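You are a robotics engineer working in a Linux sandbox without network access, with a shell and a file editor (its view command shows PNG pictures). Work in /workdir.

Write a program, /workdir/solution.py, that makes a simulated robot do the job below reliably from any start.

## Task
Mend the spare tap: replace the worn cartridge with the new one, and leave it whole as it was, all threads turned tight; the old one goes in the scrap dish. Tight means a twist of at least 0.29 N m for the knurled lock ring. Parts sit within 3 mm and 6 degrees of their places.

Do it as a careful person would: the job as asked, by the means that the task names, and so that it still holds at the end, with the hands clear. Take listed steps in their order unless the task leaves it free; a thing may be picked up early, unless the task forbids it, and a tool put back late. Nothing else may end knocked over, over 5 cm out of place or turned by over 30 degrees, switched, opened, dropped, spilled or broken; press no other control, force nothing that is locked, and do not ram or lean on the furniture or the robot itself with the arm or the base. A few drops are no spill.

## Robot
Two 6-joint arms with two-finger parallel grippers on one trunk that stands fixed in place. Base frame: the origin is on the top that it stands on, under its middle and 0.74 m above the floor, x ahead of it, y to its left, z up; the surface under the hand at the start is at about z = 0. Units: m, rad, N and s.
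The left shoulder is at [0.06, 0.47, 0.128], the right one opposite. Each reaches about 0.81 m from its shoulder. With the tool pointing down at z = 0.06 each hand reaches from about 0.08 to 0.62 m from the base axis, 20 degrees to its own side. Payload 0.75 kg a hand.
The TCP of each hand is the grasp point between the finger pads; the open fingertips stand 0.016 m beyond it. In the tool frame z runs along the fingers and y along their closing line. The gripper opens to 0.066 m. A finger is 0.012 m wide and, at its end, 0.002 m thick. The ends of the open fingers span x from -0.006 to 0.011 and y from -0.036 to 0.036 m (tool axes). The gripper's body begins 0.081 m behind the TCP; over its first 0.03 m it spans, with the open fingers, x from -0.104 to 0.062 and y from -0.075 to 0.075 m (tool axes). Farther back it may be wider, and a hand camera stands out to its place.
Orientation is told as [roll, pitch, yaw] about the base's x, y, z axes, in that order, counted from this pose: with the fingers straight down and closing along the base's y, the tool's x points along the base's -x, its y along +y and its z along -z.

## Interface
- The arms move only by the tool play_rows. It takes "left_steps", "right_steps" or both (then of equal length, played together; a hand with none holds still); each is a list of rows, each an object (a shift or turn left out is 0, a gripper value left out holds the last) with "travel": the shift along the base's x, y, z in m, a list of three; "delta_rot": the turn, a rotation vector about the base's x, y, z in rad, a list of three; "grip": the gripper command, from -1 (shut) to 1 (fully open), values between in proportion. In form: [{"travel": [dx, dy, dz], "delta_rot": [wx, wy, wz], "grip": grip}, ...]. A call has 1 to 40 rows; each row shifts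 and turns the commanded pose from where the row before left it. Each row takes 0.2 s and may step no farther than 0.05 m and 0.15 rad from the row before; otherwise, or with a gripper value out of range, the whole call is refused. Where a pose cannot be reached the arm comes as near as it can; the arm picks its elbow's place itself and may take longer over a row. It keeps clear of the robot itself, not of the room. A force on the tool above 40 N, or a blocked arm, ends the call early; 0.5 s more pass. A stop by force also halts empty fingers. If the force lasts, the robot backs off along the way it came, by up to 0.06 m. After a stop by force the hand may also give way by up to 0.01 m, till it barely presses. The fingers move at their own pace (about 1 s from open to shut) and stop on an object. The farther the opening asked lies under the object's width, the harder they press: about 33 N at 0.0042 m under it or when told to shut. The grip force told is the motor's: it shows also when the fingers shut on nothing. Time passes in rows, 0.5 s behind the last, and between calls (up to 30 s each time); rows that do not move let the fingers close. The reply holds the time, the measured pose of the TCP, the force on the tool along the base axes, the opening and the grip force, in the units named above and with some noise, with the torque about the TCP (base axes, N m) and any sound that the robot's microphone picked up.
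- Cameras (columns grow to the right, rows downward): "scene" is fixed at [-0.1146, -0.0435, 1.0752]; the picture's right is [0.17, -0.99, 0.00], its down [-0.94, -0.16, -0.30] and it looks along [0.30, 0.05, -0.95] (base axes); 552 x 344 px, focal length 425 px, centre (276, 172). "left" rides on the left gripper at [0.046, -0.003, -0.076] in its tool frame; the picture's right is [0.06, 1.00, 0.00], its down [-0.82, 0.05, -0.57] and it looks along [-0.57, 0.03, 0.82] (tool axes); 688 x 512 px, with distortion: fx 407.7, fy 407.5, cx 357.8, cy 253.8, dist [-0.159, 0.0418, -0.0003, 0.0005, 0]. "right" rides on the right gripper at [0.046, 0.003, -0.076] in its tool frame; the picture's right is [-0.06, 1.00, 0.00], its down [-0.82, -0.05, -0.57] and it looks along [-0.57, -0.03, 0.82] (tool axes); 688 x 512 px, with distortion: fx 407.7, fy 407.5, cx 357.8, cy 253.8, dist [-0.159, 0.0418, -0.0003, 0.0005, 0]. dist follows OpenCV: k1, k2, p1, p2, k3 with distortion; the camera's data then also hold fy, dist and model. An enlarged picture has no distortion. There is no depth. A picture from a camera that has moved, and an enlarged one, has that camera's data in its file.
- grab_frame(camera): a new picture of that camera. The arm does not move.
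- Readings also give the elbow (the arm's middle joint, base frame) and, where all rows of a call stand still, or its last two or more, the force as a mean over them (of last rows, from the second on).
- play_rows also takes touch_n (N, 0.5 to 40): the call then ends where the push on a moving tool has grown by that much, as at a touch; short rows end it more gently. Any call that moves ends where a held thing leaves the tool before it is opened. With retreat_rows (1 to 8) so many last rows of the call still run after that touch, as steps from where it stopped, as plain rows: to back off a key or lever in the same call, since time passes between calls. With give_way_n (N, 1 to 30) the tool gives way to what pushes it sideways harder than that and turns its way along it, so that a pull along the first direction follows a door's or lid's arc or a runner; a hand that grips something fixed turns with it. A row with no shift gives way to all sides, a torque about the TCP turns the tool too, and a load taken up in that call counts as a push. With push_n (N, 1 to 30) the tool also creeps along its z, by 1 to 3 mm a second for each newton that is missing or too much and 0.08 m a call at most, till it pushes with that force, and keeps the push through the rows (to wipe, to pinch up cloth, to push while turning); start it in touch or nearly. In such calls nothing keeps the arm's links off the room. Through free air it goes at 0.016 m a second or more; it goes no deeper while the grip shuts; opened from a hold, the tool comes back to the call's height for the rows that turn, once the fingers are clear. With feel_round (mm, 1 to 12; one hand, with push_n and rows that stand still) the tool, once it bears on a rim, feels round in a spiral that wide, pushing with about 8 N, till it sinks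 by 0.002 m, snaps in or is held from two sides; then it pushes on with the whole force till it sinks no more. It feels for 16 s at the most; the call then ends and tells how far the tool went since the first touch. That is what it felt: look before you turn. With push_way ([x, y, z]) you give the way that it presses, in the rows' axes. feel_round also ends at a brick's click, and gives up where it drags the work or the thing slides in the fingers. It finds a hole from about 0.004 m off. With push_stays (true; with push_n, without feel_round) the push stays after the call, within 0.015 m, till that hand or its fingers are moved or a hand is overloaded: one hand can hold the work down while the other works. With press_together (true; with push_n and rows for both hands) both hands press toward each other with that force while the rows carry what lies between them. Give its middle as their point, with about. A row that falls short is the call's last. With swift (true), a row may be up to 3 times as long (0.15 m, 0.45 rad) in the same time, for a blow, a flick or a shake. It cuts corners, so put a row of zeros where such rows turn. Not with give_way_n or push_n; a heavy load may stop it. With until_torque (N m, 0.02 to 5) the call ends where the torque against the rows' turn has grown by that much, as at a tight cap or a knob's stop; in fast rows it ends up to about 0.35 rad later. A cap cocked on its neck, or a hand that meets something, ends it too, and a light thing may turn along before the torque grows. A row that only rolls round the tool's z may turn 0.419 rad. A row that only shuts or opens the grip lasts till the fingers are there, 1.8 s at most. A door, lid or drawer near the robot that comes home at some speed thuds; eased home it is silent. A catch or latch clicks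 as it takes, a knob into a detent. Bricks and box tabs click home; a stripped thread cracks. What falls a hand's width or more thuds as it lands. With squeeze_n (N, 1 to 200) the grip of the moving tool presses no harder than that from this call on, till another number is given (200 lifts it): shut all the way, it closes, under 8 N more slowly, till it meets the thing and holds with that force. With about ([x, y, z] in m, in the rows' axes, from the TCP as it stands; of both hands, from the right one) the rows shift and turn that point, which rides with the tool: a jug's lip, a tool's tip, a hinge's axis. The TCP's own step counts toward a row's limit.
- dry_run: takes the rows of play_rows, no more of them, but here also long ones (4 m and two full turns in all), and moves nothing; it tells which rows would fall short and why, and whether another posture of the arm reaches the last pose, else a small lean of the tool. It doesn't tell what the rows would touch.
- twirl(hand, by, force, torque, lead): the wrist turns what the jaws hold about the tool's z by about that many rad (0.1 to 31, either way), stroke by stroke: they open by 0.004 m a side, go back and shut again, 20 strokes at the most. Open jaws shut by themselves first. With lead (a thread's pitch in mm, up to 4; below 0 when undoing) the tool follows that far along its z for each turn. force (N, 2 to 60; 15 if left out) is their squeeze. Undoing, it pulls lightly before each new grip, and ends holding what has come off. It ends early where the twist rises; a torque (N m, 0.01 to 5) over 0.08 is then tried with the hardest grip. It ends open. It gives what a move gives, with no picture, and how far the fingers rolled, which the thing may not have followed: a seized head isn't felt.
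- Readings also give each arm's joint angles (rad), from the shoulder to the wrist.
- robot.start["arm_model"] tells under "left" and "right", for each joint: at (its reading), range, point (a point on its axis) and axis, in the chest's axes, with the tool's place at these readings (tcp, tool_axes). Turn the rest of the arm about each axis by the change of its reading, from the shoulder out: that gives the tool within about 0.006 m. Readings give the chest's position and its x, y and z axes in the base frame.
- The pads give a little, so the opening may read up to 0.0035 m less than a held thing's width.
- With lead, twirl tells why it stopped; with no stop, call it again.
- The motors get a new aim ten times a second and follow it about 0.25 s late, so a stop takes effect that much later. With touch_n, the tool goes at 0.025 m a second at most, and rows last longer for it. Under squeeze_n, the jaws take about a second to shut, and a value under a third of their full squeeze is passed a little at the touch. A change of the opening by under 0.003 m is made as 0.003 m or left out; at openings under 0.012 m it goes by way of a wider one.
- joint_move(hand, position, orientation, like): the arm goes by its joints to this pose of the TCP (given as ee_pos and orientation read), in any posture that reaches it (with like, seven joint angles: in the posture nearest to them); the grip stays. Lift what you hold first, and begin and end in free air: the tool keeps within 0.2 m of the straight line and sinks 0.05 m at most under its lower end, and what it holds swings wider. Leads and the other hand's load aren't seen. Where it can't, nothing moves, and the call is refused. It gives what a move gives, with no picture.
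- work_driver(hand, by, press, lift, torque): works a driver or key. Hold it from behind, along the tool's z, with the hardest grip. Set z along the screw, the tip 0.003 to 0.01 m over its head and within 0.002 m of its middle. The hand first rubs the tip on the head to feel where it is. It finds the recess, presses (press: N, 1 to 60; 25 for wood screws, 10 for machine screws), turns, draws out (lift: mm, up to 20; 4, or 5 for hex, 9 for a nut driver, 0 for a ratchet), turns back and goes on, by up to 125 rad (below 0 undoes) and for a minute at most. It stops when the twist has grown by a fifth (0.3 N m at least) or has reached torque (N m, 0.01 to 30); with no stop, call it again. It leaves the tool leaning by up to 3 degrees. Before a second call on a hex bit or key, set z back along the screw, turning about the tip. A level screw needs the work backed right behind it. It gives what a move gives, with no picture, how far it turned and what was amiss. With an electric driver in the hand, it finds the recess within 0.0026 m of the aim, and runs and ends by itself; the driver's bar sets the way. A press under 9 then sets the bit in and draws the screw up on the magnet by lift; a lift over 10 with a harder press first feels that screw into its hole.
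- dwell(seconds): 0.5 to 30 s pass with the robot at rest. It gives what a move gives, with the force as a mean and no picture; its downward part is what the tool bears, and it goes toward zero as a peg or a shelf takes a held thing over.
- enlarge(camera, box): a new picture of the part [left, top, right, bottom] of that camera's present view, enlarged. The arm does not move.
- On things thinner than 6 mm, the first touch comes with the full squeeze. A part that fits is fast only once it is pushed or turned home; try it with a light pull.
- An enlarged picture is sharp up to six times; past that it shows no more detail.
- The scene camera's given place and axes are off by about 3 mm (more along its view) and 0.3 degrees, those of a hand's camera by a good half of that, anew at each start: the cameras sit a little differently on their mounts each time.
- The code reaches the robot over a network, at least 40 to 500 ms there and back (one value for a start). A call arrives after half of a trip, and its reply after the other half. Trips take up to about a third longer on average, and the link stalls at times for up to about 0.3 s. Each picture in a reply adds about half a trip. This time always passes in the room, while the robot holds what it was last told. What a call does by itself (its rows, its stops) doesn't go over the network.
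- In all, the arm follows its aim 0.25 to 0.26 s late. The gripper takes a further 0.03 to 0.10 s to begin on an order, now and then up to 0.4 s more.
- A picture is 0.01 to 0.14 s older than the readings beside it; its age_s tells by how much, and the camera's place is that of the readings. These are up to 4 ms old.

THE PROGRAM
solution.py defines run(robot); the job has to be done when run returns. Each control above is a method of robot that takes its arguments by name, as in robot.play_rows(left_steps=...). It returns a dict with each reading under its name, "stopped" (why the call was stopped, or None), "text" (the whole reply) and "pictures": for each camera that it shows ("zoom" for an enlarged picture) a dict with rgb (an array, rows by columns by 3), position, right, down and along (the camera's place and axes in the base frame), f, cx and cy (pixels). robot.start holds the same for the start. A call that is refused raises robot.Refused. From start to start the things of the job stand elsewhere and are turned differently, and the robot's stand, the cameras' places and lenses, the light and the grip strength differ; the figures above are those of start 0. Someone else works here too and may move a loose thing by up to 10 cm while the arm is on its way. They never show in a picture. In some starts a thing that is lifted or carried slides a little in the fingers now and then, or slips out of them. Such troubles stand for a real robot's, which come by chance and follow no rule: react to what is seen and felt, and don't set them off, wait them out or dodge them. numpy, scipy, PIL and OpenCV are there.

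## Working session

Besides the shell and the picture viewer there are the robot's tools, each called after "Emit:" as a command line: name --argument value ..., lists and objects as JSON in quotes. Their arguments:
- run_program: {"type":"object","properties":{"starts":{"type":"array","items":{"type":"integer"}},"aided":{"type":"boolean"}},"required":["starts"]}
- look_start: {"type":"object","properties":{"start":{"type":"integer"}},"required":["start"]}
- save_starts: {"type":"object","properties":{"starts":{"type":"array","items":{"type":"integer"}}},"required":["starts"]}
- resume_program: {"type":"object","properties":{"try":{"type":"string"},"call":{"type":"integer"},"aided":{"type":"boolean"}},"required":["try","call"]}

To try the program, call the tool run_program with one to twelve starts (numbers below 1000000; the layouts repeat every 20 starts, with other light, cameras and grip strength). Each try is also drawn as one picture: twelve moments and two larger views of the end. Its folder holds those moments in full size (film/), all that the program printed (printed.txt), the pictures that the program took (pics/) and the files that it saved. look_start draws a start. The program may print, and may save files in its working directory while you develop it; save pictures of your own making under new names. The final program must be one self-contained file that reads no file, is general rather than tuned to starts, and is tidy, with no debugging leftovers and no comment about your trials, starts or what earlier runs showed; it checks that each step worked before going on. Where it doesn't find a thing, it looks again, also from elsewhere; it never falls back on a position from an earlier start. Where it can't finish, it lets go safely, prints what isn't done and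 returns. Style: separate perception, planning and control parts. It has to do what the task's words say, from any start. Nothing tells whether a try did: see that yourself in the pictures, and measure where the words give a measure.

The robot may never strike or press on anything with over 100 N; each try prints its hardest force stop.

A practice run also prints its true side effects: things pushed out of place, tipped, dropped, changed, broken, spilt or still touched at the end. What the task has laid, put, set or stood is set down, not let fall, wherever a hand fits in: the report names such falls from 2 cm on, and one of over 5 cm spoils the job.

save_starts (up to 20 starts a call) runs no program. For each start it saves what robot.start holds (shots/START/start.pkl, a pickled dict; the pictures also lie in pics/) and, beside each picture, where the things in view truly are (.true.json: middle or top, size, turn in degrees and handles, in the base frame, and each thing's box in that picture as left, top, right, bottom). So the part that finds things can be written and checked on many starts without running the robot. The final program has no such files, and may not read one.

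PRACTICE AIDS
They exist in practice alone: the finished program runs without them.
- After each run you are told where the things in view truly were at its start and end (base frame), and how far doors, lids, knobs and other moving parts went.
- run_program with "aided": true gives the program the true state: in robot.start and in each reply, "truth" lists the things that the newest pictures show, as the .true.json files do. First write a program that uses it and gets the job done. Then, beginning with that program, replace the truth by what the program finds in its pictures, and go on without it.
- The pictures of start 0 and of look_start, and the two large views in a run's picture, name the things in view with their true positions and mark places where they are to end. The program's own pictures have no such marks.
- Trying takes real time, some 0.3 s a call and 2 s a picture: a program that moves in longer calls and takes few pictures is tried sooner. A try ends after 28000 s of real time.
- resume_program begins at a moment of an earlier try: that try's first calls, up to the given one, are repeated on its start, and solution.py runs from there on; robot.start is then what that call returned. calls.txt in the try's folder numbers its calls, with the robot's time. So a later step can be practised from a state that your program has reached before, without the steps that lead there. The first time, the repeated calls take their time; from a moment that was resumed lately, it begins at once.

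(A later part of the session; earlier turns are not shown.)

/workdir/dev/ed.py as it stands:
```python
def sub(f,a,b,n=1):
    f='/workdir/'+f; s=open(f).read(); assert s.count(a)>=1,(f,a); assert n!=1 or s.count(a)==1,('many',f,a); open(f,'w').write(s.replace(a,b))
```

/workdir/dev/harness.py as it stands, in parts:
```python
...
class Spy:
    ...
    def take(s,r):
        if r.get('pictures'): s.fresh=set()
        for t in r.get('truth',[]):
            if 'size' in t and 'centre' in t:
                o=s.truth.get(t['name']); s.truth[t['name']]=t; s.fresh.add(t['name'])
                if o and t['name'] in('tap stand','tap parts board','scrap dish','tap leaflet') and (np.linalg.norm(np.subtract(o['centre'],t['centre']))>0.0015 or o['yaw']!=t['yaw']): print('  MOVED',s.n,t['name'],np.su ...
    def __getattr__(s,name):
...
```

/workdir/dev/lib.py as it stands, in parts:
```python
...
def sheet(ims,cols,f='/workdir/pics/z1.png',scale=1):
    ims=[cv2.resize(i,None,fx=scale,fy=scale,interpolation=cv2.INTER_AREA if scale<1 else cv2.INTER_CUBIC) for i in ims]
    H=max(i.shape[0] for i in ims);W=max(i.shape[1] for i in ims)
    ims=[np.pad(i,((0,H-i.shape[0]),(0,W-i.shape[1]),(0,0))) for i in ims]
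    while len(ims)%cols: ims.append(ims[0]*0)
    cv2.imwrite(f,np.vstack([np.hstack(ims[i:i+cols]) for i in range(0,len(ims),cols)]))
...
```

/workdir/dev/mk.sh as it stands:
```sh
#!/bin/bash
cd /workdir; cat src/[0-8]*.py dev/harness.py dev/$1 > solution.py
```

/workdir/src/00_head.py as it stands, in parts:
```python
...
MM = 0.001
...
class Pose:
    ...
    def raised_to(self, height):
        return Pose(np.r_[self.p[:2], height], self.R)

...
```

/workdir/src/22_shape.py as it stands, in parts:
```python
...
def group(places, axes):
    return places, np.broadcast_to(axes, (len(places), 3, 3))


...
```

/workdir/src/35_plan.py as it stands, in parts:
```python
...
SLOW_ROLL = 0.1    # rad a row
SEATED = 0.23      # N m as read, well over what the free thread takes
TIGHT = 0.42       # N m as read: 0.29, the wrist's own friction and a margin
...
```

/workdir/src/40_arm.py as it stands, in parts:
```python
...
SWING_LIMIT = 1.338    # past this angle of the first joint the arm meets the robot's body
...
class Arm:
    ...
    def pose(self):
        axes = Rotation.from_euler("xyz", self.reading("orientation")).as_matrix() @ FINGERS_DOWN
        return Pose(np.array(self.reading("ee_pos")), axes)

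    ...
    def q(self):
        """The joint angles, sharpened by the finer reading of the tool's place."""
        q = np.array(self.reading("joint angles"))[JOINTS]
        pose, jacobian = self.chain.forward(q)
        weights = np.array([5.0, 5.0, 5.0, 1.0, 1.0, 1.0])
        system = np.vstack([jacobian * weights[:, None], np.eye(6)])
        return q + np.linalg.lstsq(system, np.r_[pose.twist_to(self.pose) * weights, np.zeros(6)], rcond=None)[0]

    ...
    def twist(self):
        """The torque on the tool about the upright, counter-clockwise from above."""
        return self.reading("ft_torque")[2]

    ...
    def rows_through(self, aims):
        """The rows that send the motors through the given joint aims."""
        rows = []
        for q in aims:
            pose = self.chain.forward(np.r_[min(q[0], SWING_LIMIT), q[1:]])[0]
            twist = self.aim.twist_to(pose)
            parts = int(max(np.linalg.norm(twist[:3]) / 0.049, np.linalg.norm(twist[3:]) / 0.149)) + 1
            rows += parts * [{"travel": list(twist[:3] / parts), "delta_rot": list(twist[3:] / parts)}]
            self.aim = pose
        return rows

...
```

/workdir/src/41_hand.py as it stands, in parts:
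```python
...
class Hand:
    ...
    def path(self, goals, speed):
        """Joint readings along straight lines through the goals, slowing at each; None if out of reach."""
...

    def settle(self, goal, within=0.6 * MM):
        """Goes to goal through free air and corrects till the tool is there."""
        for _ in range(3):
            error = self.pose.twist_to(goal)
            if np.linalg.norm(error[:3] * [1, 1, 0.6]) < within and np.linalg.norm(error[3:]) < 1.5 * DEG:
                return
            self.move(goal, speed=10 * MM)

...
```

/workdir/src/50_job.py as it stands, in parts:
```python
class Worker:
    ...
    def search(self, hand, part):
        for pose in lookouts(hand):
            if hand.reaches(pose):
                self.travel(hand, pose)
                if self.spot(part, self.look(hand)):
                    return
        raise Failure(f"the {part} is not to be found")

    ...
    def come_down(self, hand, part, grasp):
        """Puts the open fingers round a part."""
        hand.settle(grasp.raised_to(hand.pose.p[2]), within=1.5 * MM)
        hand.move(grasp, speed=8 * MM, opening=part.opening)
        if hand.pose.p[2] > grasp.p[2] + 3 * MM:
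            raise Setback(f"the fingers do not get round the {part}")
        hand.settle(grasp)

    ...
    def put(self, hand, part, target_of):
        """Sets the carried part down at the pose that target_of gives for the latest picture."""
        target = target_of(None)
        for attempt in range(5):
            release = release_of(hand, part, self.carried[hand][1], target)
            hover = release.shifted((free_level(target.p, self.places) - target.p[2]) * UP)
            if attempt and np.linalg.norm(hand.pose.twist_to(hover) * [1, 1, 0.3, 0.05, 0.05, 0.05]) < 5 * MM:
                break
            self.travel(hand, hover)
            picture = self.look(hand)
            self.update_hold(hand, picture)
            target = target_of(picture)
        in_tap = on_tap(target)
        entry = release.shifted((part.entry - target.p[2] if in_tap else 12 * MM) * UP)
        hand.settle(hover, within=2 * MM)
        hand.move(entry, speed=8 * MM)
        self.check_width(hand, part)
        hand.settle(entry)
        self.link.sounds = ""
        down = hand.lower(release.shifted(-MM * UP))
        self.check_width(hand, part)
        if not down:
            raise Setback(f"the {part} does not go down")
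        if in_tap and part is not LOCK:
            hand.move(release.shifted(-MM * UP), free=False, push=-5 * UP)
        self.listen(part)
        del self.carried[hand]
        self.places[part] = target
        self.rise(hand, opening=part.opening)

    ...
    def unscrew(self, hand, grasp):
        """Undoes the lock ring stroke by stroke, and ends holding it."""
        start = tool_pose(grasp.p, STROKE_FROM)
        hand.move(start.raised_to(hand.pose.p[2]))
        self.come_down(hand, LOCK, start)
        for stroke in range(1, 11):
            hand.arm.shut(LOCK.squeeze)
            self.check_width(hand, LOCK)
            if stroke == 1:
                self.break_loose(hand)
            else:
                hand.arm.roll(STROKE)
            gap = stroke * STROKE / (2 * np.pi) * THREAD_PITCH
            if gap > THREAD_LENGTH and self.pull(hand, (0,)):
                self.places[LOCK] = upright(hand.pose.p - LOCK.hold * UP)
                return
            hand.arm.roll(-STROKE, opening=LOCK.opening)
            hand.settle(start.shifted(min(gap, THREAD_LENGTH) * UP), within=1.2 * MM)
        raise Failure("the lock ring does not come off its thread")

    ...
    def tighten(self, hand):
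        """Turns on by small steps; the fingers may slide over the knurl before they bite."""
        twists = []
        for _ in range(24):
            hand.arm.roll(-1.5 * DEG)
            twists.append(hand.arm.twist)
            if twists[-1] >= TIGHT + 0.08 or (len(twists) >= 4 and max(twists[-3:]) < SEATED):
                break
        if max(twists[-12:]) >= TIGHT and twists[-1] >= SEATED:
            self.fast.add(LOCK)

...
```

```bash
cd /workdir; python3 - <<'E'
import sys; sys.path.insert(0,'/workdir/dev')
from ed import sub
J='src/50_job.py'
sub('src/40_arm.py','''            parts = int(max(np.linalg.norm(twist[:3]) / 0.049,''','''            stride = 0.049 if q[0] < SWING_LIMIT - 0.007 else 0.013
            parts = int(max(np.linalg.norm(twist[:3]) / stride,''')
sub(J,"max(twists[-3:]) < SEATED)","max(twists[-3:]) < FREE)")
sub(J,"twists[-1] >= SEATED:","twists[-1] >= FREE:")
sub('src/35_plan.py',"SEATED = 0.23      # N m as read, well over what the free thread takes","FREE, SEATED = 0.16, 0.23    # N m as read: a little and well over what the free thread takes")
sub('src/41_hand.py','within=0.6 * MM','within=1.2 * MM')
sub(J,', within=1.2 * MM)',')',0)
sub(J,'hand.settle(entry)','hand.settle(entry, within=0.7 * MM if in_tap else 1.2 * MM)')
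sub(J,'hand.settle(grasp.raised_to(hand.pose.p[2]), within=1.5 * MM)','hand.settle(grasp.raised_to(hand.pose.p[2]), within=2 * MM)')
H='dev/harness.py'
sub(H,"if o and t['name'] in('tap stand','tap parts board','scrap dish','tap leaflet') and","if o and t['name'] in('tap stand','tap parts board','scrap dish','tap leaflet','washing basket') and")
E
dev/mk.sh full.py
```

```text
(no output)
```

Emit:
run_program --starts '[0,1,2,3]' --aided true

```text
start 0: the program ran to its end; ended at 659 s after 303 calls; force stops 0; side effects: none; picture: runs/029_start0/film.png
truly, at the start (base frame, m): new cartridge middle [0.268, -0.155, 0.047], turned -60.0 degrees; cover dome middle [0.223, 0.03, 0.129], turned -90.0 degrees; tap handle middle [0.19, 0.03, 0.168], turned -90.0 degrees; scrap dish inside top [0.168, -0.245, 0.013], turned -90.0 degrees; scrap dish middle [0.168, -0.245, 0.022], turned -90.0 degrees; yellow t-shirt middle [0.369, -0.507, 0.037], its own corners (two of the hem, then the upper outer ends) [[0.373, -0.586, 0.006], [0.365, -0.514, 0.006], [0.467, -0.458, 0.006], [0.292, -0.562, 0.006]], the middle of its top edge [0.392, -0.423, 0.01], 21% lying open; washing basket middle [0.378, -0.51, 0.04], turned 0.0 degrees; tap stand middle [0.231, 0.003, 0.065], turned -90.0 degrees; tap leaflet middle [0.444, 0.046, 0.133], turned -87.0 degrees; trap leaflet middle [0.667, 0.462, 0.133], turned -90.0 degrees; tap parts board middle [0.208, 0.03, 0.01], turned -90.0 degrees
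truly, at the end (base frame, m): cover dome middle [0.223, 0.029, 0.129], turned -90.0 degrees; tap handle middle [0.189, 0.03, 0.168], turned -91.0 degrees; worn cartridge middle [0.168, -0.247, 0.051], turned -90.0 degrees; scrap dish inside top [0.168, -0.245, 0.013], turned -90.0 degrees; scrap dish middle [0.168, -0.245, 0.022], turned -90.0 degrees; yellow t-shirt middle [0.369, -0.507, 0.037], its own corners (two of the hem, then the upper outer ends) [[0.373, -0.586, 0.006], [0.365, -0.514, 0.006], [0.467, -0.458, 0.006], [0.292, -0.562, 0.006]], the middle of its top edge [0.392, -0.423, 0.01], 21% lying open; washing basket middle [0.378, -0.51, 0.04], turned 0.0 degrees; tap stand middle [0.23, 0.002, 0.065], turned -90.0 degrees; tap parts board middle [0.208, 0.03, 0.01], turned -90.0 degrees; tap leaflet middle [0.444, 0.046, 0.133], turned -87.0 degrees; trap leaflet middle [0.667, 0.462, 0.133], turned -90.0 degrees

start 1: the program ran to its end; ended at 14 s after 9 calls; force stops 0; side effects: none; picture: runs/029_start1/film.png
truly, at the start (base frame, m): new cartridge middle [0.268, -0.155, 0.047], turned -60.0 degrees; cover dome middle [0.223, 0.03, 0.129], turned -90.0 degrees; tap handle middle [0.19, 0.03, 0.168], turned -90.0 degrees; scrap dish inside top [0.255, -0.251, 0.013], turned 4.0 degrees; tap stand middle [0.231, 0.003, 0.065], turned -90.0 degrees; scrap dish middle [0.255, -0.251, 0.022], turned 4.0 degrees; tap leaflet middle [0.439, -0.063, 0.133], turned -91.0 degrees; tap parts board middle [0.208, 0.03, 0.01], turned -90.0 degrees; yellow t-shirt middle [0.369, -0.507, 0.037], its own corners (two of the hem, then the upper outer ends) [[0.373, -0.586, 0.006], [0.365, -0.514, 0.006], [0.467, -0.458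, 0.006], [0.292, -0.562, 0.006]], the middle of its top edge [0.392, -0.423, 0.01], 21% lying open; washing basket middle [0.378, -0.51, 0.04], turned 0.0 degrees; filter leaflet middle [0.667, 0.03, 0.133], turned -90.0 degrees
truly, at the end (base frame, m): new cartridge middle [0.268, -0.155, 0.047], turned -60.0 degrees; cover dome middle [0.223, 0.03, 0.129], turned -90.0 degrees; tap handle middle [0.19, 0.03, 0.168], turned -90.0 degrees; scrap dish inside top [0.255, -0.251, 0.013], turned 4.0 degrees; scrap dish middle [0.255, -0.251, 0.022], turned 4.0 degrees; yellow t-shirt middle [0.369, -0.507, 0.037], its own corners (two of the hem, then the upper outer ends) [[0.373, -0.586, 0.006], [0.365, -0.514, 0.006], [0.467, -0.458, 0.006], [0.292, -0.562, 0.006]], the middle of its top edge [0.392, -0.423, 0.01], 21% lying open; washing basket middle [0.378, -0.51, 0.04], turned 0.0 degrees

start 2: the program ran to its end; ended at 120 s after 49 calls; force stops 0; side effects: none; picture: runs/029_start2/film.png
truly, at the start (base frame, m): new cartridge middle [0.268, -0.155, 0.047], turned -60.0 degrees; cover dome middle [0.223, 0.03, 0.129], turned -90.0 degrees; tap handle middle [0.19, 0.03, 0.168], turned -90.0 degrees; scrap dish inside top [0.168, -0.245, 0.013], turned -90.0 degrees; tap stand middle [0.231, 0.003, 0.065], turned -90.0 degrees; tap leaflet middle [0.439, -0.011, 0.133], turned -93.0 degrees; tap parts board middle [0.208, 0.03, 0.01], turned -90.0 degrees; scrap dish middle [0.168, -0.245, 0.022], turned -90.0 degrees; yellow t-shirt middle [0.369, -0.507, 0.037], its own corners (two of the hem, then the upper outer ends) [[0.373, -0.586, 0.006], [0.365, -0.514, 0.006], [0.467, -0.458, 0.006], [0.292, -0.562,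 0.006]], the middle of its top edge [0.392, -0.423, 0.01], 21% lying open; washing basket middle [0.378, -0.51, 0.04], turned 0.0 degrees; filter leaflet middle [0.667, 0.03, 0.133], turned -90.0 degrees
truly, at the end (base frame, m): new cartridge middle [0.268, -0.155, 0.047], turned -60.0 degrees; heat limit ring middle [0.223, 0.03, 0.138], turned -90.0 degrees; knurled lock ring middle [0.223, 0.03, 0.123], turned -90.0 degrees; cover dome middle [0.188, 0.265, 0.029], turned -90.0 degrees; tap handle middle [0.176, 0.195, 0.025], turned -91.0 degrees; worn cartridge middle [0.223, 0.03, 0.128], turned -90.0 degrees; scrap dish inside top [0.168, -0.245, 0.013], turned -90.0 degrees; tap stand middle [0.231, 0.003, 0.065], turned -90.0 degrees; tap parts board middle [0.208, 0.03, 0.01], turned -90.0 degrees; scrap dish middle [0.168, -0.245, 0.022], turned -90.0 degrees; tap leaflet middle [0.439, -0.011, 0.133], turned -93.0 degrees; yellow t-shirt middle [0.369, -0.507, 0.037], its own corners (two of the hem, then the upper outer ends) [[0.373, -0.586, 0.006], [0.365, -0.514, 0.006], [0.467, -0.458, 0.006], [0.292, -0.562, 0.006]], the middle of its top edge [0.392, -0.423, 0.01], 21% lying open; washing basket middle [0.378, -0.51, 0.04], turned 0.0 degrees

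start 3: the program ran to its end; ended at 628 s after 294 calls; force stops 0; side effects: none; picture: runs/029_start3/film.png
truly, at the start (base frame, m): new cartridge middle [0.268, -0.155, 0.047], turned -60.0 degrees; cover dome middle [0.223, 0.03, 0.129], turned -90.0 degrees; tap handle middle [0.19, 0.03, 0.168], turned -90.0 degrees; scrap dish inside top [0.168, -0.245, 0.013], turned -90.0 degrees; tap stand middle [0.231, 0.003, 0.065], turned -90.0 degrees; tap leaflet middle [0.439, 0.115, 0.133], turned -93.0 degrees; tap parts board middle [0.208, 0.03, 0.01], turned -90.0 degrees; scrap dish middle [0.168, -0.245, 0.022], turned -90.0 degrees; yellow t-shirt middle [0.369, -0.507, 0.037], its own corners (two of the hem, then the upper outer ends) [[0.373, -0.586, 0.006], [0.365, -0.514, 0.006], [0.467, -0.458, 0.006], [0.292, -0.562, 0.006]], the middle of its top edge [0.392, -0.423, 0.01], 21% lying open; washing basket middle [0.378, -0.51, 0.04], turned 0.0 degrees; filter leaflet middle [0.667, 0.03, 0.133], turned -90.0 degrees
truly, at the end (base frame, m): cover dome middle [0.223, 0.03, 0.129], turned -91.0 degrees; tap handle middle [0.19, 0.03, 0.168], turned -90.0 degrees; worn cartridge middle [0.168, -0.243, 0.051], turned -89.0 degrees; scrap dish inside top [0.168, -0.245, 0.013], turned -90.0 degrees; scrap dish middle [0.168, -0.245, 0.022], turned -90.0 degrees; yellow t-shirt middle [0.369, -0.507, 0.037], its own corners (two of the hem, then the upper outer ends) [[0.373, -0.586, 0.006], [0.365, -0.514, 0.006], [0.467, -0.458, 0.006], [0.292, -0.562, 0.006]], the middle of its top edge [0.392, -0.423, 0.01], 21% lying open; washing basket middle [0.378, -0.51, 0.04], turned 0.0 degrees; tap leaflet middle [0.439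, 0.115, 0.133], turned -93.0 degrees; tap stand middle [0.231, 0.002, 0.065], turned -90.0 degrees; tap parts board middle [0.208, 0.03, 0.01], turned -90.0 degrees; trap leaflet middle [0.667, 0.462, 0.133], turned -90.0 degrees
```

```bash
cd /workdir; cat > dev/sm.py <<'E'
"""short summary of runs: only what is unusual"""
import sys,glob,re,os
for pat in sys.argv[1:]:
  for d in sorted(glob.glob('/workdir/runs/'+pat+'*')):
    print('#####',os.path.basename(d))
    step='';shown=True;tb=False
    for l in open(d+'/notes.txt'):
        l=l.rstrip(); odd=False
        if l.startswith('== DONE'): print(l); continue
        if l.startswith('=='): step=l; shown=False; continue
        if l.startswith('Traceback'): tb=True
        if tb:
            if not l.startswith(' '): print(l)
            elif 'File' in l: last=l; print(l.split(', ',1)[1],end='; ')
            continue
        if l.startswith('   end'): print(l[6:].split(' [')[0].split()[-1],l[l.index('['):].rsplit('[',1)[0],end='| '); continue
        m=re.search(r'(near|held|anywhere) ([a-z ]+?) (\d\.\d\d) (\d+) ',l)
        if m:
            e=re.search(r'err \[(.*?)\]',l); e=[float(x) for x in e.group(1).split()] if e else [0]
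            s=re.search(r'slide \[(.*?)\]',l); s=[float(x) for x in s.group(1).split()] if s else [0]
            odd=float(m.group(3))<0.55 or max(map(abs,e))>2.5 or 'truetilt' in l or max(map(abs,s))>3.5
        m=re.search(r'look \d+ . at \[.*?\] (NOFIT )?(\d+) (\d\.\d\d) inn \[(.*?)\]',l)
        if m: odd=odd or bool(m.group(1)) or 'NOMOUNT' in l or float(m.group(3))<0.65
        if re.search(r'MOVED|SHORT|Trying|False|Not |  ! (?!.*torque grew)|  ~ \d+ (?!pop|snap)',l): odd=True
        if odd:
            if not shown: print(step); shown=True
            print(l[:190])
    print()
E
python3 dev/sm.py 029
```

```text
##### 029_start0
== 4 take off the lock ring (call 53, t 110)
 [82: 224 T-0.03 w48.6]    pull False x1 w 48.6 grip 33.2
== 8 fit the new cartridge (call 139, t 301)
    held new cartridge 0.85 82 [ -0.2   0.8 128.2] err [-0.2  1.8 -3.3] -0.2 slide [-0.3  0.1  3.5 -0.   1.6 -0.5]
== 14 put back the handle (call 278, t 603)
    held handle 0.69 65 [  3.8  -1.2 172.2] err [ 2.8 -0.2 -0. ] 0.2 slide [-1.3  0.   0.1  0.  -1.7  0.9]
    near handle 0.66 66 [  1.8  -1.3 151.9] err [ 2.8 -0.7 -1.3] -0.6
== DONE (call 303, t 659)
handle [-34.   0. 168.] -91.0 0 | dome [  0.  -1. 129.] -90.0 0 | ring [ -1.  -1. 138.] -90.0 0 | ring [  0.  -1. 123.] -8.0 0 | ring [  0.  -1. 128.] -90.0 0 | cartridge [ -55. -277.   51.] -90.0 0 | cartridge [  0.  -1. 128.] -92.0 0 | dish [ -55. -275.   22.] -90.0 0 | 
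##### 029_start1
Traceback (most recent call last):
line 1651, in run; line 1655, in main; line 1519, in find_hands; <run_path>.Failure: the tap's board is not to be seen


##### 029_start2
== 3 take off the heat limit ring (call 37, t 90)
    near heat limit ring 0.43 46 [ -0.6   0.2 134.2] err [-0.6  0.2  0.7] (yaw -0)
    anywhere heat limit ring 0.67 12 [16.6 -4.1 16.4] err [  16.6   -4.1 -117.1] (yaw -0)
    near heat limit ring 0.00 0 [ 10.6 -10.1  16.4] err [  10.6  -10.1 -117.1] (yaw -0)
    anywhere heat limit ring 0.00 0 [-19.  -11.2  16.4] err [ -19.   -11.2 -117.1] (yaw -0)
    anywhere heat limit ring 0.00 0  TRUE [  0.    0.  133.5] yaw -0.0  tilt 0
    anywhere heat limit ring 0.00 0  TRUE [  0.    0.  133.5] yaw -0.0  tilt 0
    anywhere heat limit ring 0.00 0 [ 14.7 -96.5  16.4] err [  14.7  -96.5 -117.1] (yaw -0)
Traceback (most recent call last):
line 1651, in run; line 1655, in main; line 1636, in do_steps; line 1501, in do; line 1445, in take_off; line 1344, in transfer; line 1227, in approach; line 1221, in search; <run_path>.Failure: the heat limit ring is not to be found


##### 029_start3
== 4 take off the lock ring (call 52, t 106)
 [75: 224 T-0.02 w49.0]    pull False x1 w 49.0 grip 32.1
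== 13 put back the cover dome (call 247, t 529)
    near cover dome 0.10 19 [-40.7 234.4   9. ] err [35.3  3.4 -0. ] (yaw -2)
== DONE (call 294, t 628)
handle [-33.   0. 168.] -90.0 0 | dome [  0.   0. 129.] -91.0 0 | ring [  0.   0. 138.] -90.0 0 | ring [  0.   0. 123.] -7.0 0 | ring [  0.   1. 128.] -90.0 0 | cartridge [ -55. -273.   51.] -89.0 0 | cartridge [  0.   0. 128.] -90.0 0 | dish [ -55. -275.   22.] -90.0 0 | 
```

```bash
cd /workdir; sed -n 76,195p src/21_bench.py; python3 - <<'E'
import sys; sys.path.insert(0,'dev')
from lib import *
fs=sorted(glob.glob('runs/029_start1/pics/*scene.png')); print(fs)
sheet([cv2.imread(f) for f in fs],2,scale=1.2)
E
```

```text
@dataclass
class CameraFit:
    """A change of the camera's pose (six numbers) and of the stand's offset (three)."""
    change: np.ndarray
    information: np.ndarray
    inliers: int
    share: float


def refine_camera(picture, offset, change, covariance, things, reaches):
    """Moves the camera and the stand till the bench's edges and dots fit."""
    prior = np.linalg.inv(covariance)
    for reach in reaches:
        view, stand = picture.at(picture.pose.moved(change[:6])), stand_pose(offset + change[6:])
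        groups = visible_bench(view, stand, things)
        expected = sum(map(len, groups))
        if expected < 12:
            return CameraFit(change, np.zeros((9, 9)), 0, 0.0)
        matches = [edges.match(view, picture.tone(tone), reach, 8) for edges, tone in zip(groups, BENCH_TONES)]
        found, pixels, normals = (np.concatenate(parts) for parts in zip(*matches))
        points, on_stand = Edges.join(groups).points[found], (np.arange(expected) >= len(groups[0]))[found]
        for colour, spot in BODY_DOTS.items():
            pixel = view.project(stand.apply(spot))
            misses = np.linalg.norm(picture.dots(colour) - pixel, axis=1)
            if len(misses) and misses.min() < reach and view.shows(pixel, 10):
                points, on_stand = np.vstack([points] + 2 * [stand.apply(spot)]), np.r_[on_stand, True, True]
                pixels = np.vstack([pixels] + 2 * [picture.dots(colour)[misses.argmin()]])
                normals = np.vstack([normals, 2 * np.eye(2)])

        def residual(x):
            moved = np.where(on_stand[:, None], (stand_pose(offset + x[6:]) @ stand.inverse()).apply(points), points)
            return ((picture.at(picture.pose.moved(x[:6])).project(moved) - pixels) * normals).sum(1)

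        change, information = robust_fit(residual, change, prior, reach / 4)
    inliers = int((abs(residual(change)) < 0.8).sum())
    return CameraFit(change, information, inliers, inliers / expected)


def fit_camera(picture, offset, covariance, things):
    """The correction of a camera's expected pose that the bench in its picture asks for."""
    best = refine_camera(picture, offset, np.zeros(9), covariance, things, (8, 4, 3, 2))
    if np.sqrt(np.trace(covariance[3:6, 3:6])) < 0.015 and best.share > 0.75:
        return best
    changes = np.random.default_rng(0).multivariate_normal(np.zeros(9), covariance, 2000)
    views, scores = [picture.at(picture.pose.moved(change[:6])) for change in changes], 0
    outlines = board_edges(), stand_edges(picture.pose.p).placed(stand_pose(offset))
    for edges, tone in zip(outlines, BENCH_TONES):
        slopes = slopes_of(picture.tone(tone), 5)
        edges = edges[~hidden(edges.points, picture.pose.p, TAP_BODY)][::2]
        scores += np.array([edge_score(view, slopes, edges) for view in views])
    fits = [refine_camera(picture, offset, changes[i], covariance, things, (16, 8, 4, 3, 2))
            for i in np.argsort(-scores)[:8]]
    return max([best] + fits, key=lambda f: f.inliers - 0.5 * f.change @ np.linalg.solve(covariance, f.change))


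def find_bench(picture):
    """The bench frame in the robot's frame, from a picture of the scene camera, or None."""
    cell, half = 5 * MM, 72
    xs, ys = np.arange(-0.35, 0.95, cell), np.arange(-0.8, 0.8, cell)
    ground = np.stack(np.meshgrid(xs, ys, [BOARD_TOP], indexing="ij"), -1)[:, :, 0]
    pixels = picture.project(ground)
    slopes = slopes_of(sample(picture.rgb[..., 0].copy(), pixels), 1.3)[..., ::-1]
    size = np.linalg.norm(slopes, axis=2, keepdims=True)
    slopes = (slopes * np.tanh(size) / (size + 1e-6) * picture.shows(pixels, 2)[..., None]).astype(np.float32)
    outline = Edges.join([board_edges(), stand_edges(np.zeros(3))])
    outline = outline[outline.points[:, 2] <= PLATE_TOP]
    guesses = []
    for yaw in np.radians(np.arange(-180, 180, 1.5)):
        edges = outline.placed(upright(np.zeros(3), yaw))
        stamp = np.zeros((2 * half + 1, 2 * half + 1, 2), np.float32)
        np.add.at(stamp, tuple((np.round(edges.points[:, :2] / cell).astype(int) + half).T), edges.outward[:, :2])
        _, score, _, (j, i) = cv2.minMaxLoc(cv2.matchTemplate(slopes, stamp, cv2.TM_CCORR))
        guesses.append((score, upright([xs[i + half], ys[j + half], 0], yaw)))
    covariance = np.diag([0.03] * 6 + [0.002, 0.002, 0.005]) ** 2
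    best, inliers = None, 90
    for _, bench in sorted(guesses, key=lambda g: -g[0])[:4]:
        view = picture.at(bench.inverse() @ picture.pose)
        fit = refine_camera(view, np.zeros(3), np.zeros(9), covariance, [], (5, 3, 2, 2))
        if fit.inliers > inliers:
            best, inliers = view.pose.moved(fit.change[:6]), fit.inliers
    if best is None:
        return None
    bench = picture.pose @ best.inverse()
    return upright(bench.p * [1, 1, 0], bench.yaw)


def finger_edges(opening):
    lines = []
    for side in (1, -1):
        mirror, shift = np.array([1, side, 1]), np.array([0, side * (opening - FULL_OPENING) / 2, 0])
        for start, end, outward in FINGER_EDGES:
            lines.append(Edges.line(start * mirror + shift, end * mirror + shift, outward * mirror, 14)[1:-1])
    return Edges.join(lines)


def fit_mount(picture, opening):
    """The camera's true pose on the tool, from the fingertips; picture.pose is the stated one."""
    image, edges, shift = picture.rgb[..., 0].copy(), finger_edges(opening), np.zeros(3)
    for reach in (20, 12, 6, 3, 3):
        found, pixels, normals = edges.match(picture.at(picture.pose.shifted(shift)), image, reach, 12)

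        def residual(x):
            return ((picture.at(picture.pose.shifted(x)).project(edges.points[found]) - pixels) * normals).sum(1)

        shift, information = robust_fit(residual, shift, np.eye(3) / (3 * MM) ** 2, reach / 4)
    good = (abs(residual(shift)) < 0.7).sum() > 0.6 * len(edges)
    return picture.pose.shifted(shift) if good and np.linalg.eigvalsh(information)[0] > (0.3 * MM) ** -2 else None


def finger_mask(picture, opening):
    """The pixels that the fingers leave free; picture.pose is the camera's pose on the tool."""
    covered = np.zeros(picture.mask.shape, np.uint8)
    for side in (1, -1):
        for corners in FINGER_HULLS:
            corners = (corners + [0, (opening - FULL_OPENING) / 2, 0]) * [1, side, 1]
            pixels = np.clip(picture.project(corners), -3000, 3000)
            cv2.fillConvexPoly(covered, cv2.convexHull(pixels.astype(np.int32)), 1)
    return cv2.dilate(covered, np.ones((9, 9), np.uint8)) == 0


['runs/029_start1/pics/000_scene.png', 'runs/029_start1/pics/003_scene.png', 'runs/029_start1/pics/006_scene.png', 'runs/029_start1/pics/009_scene.png']
```

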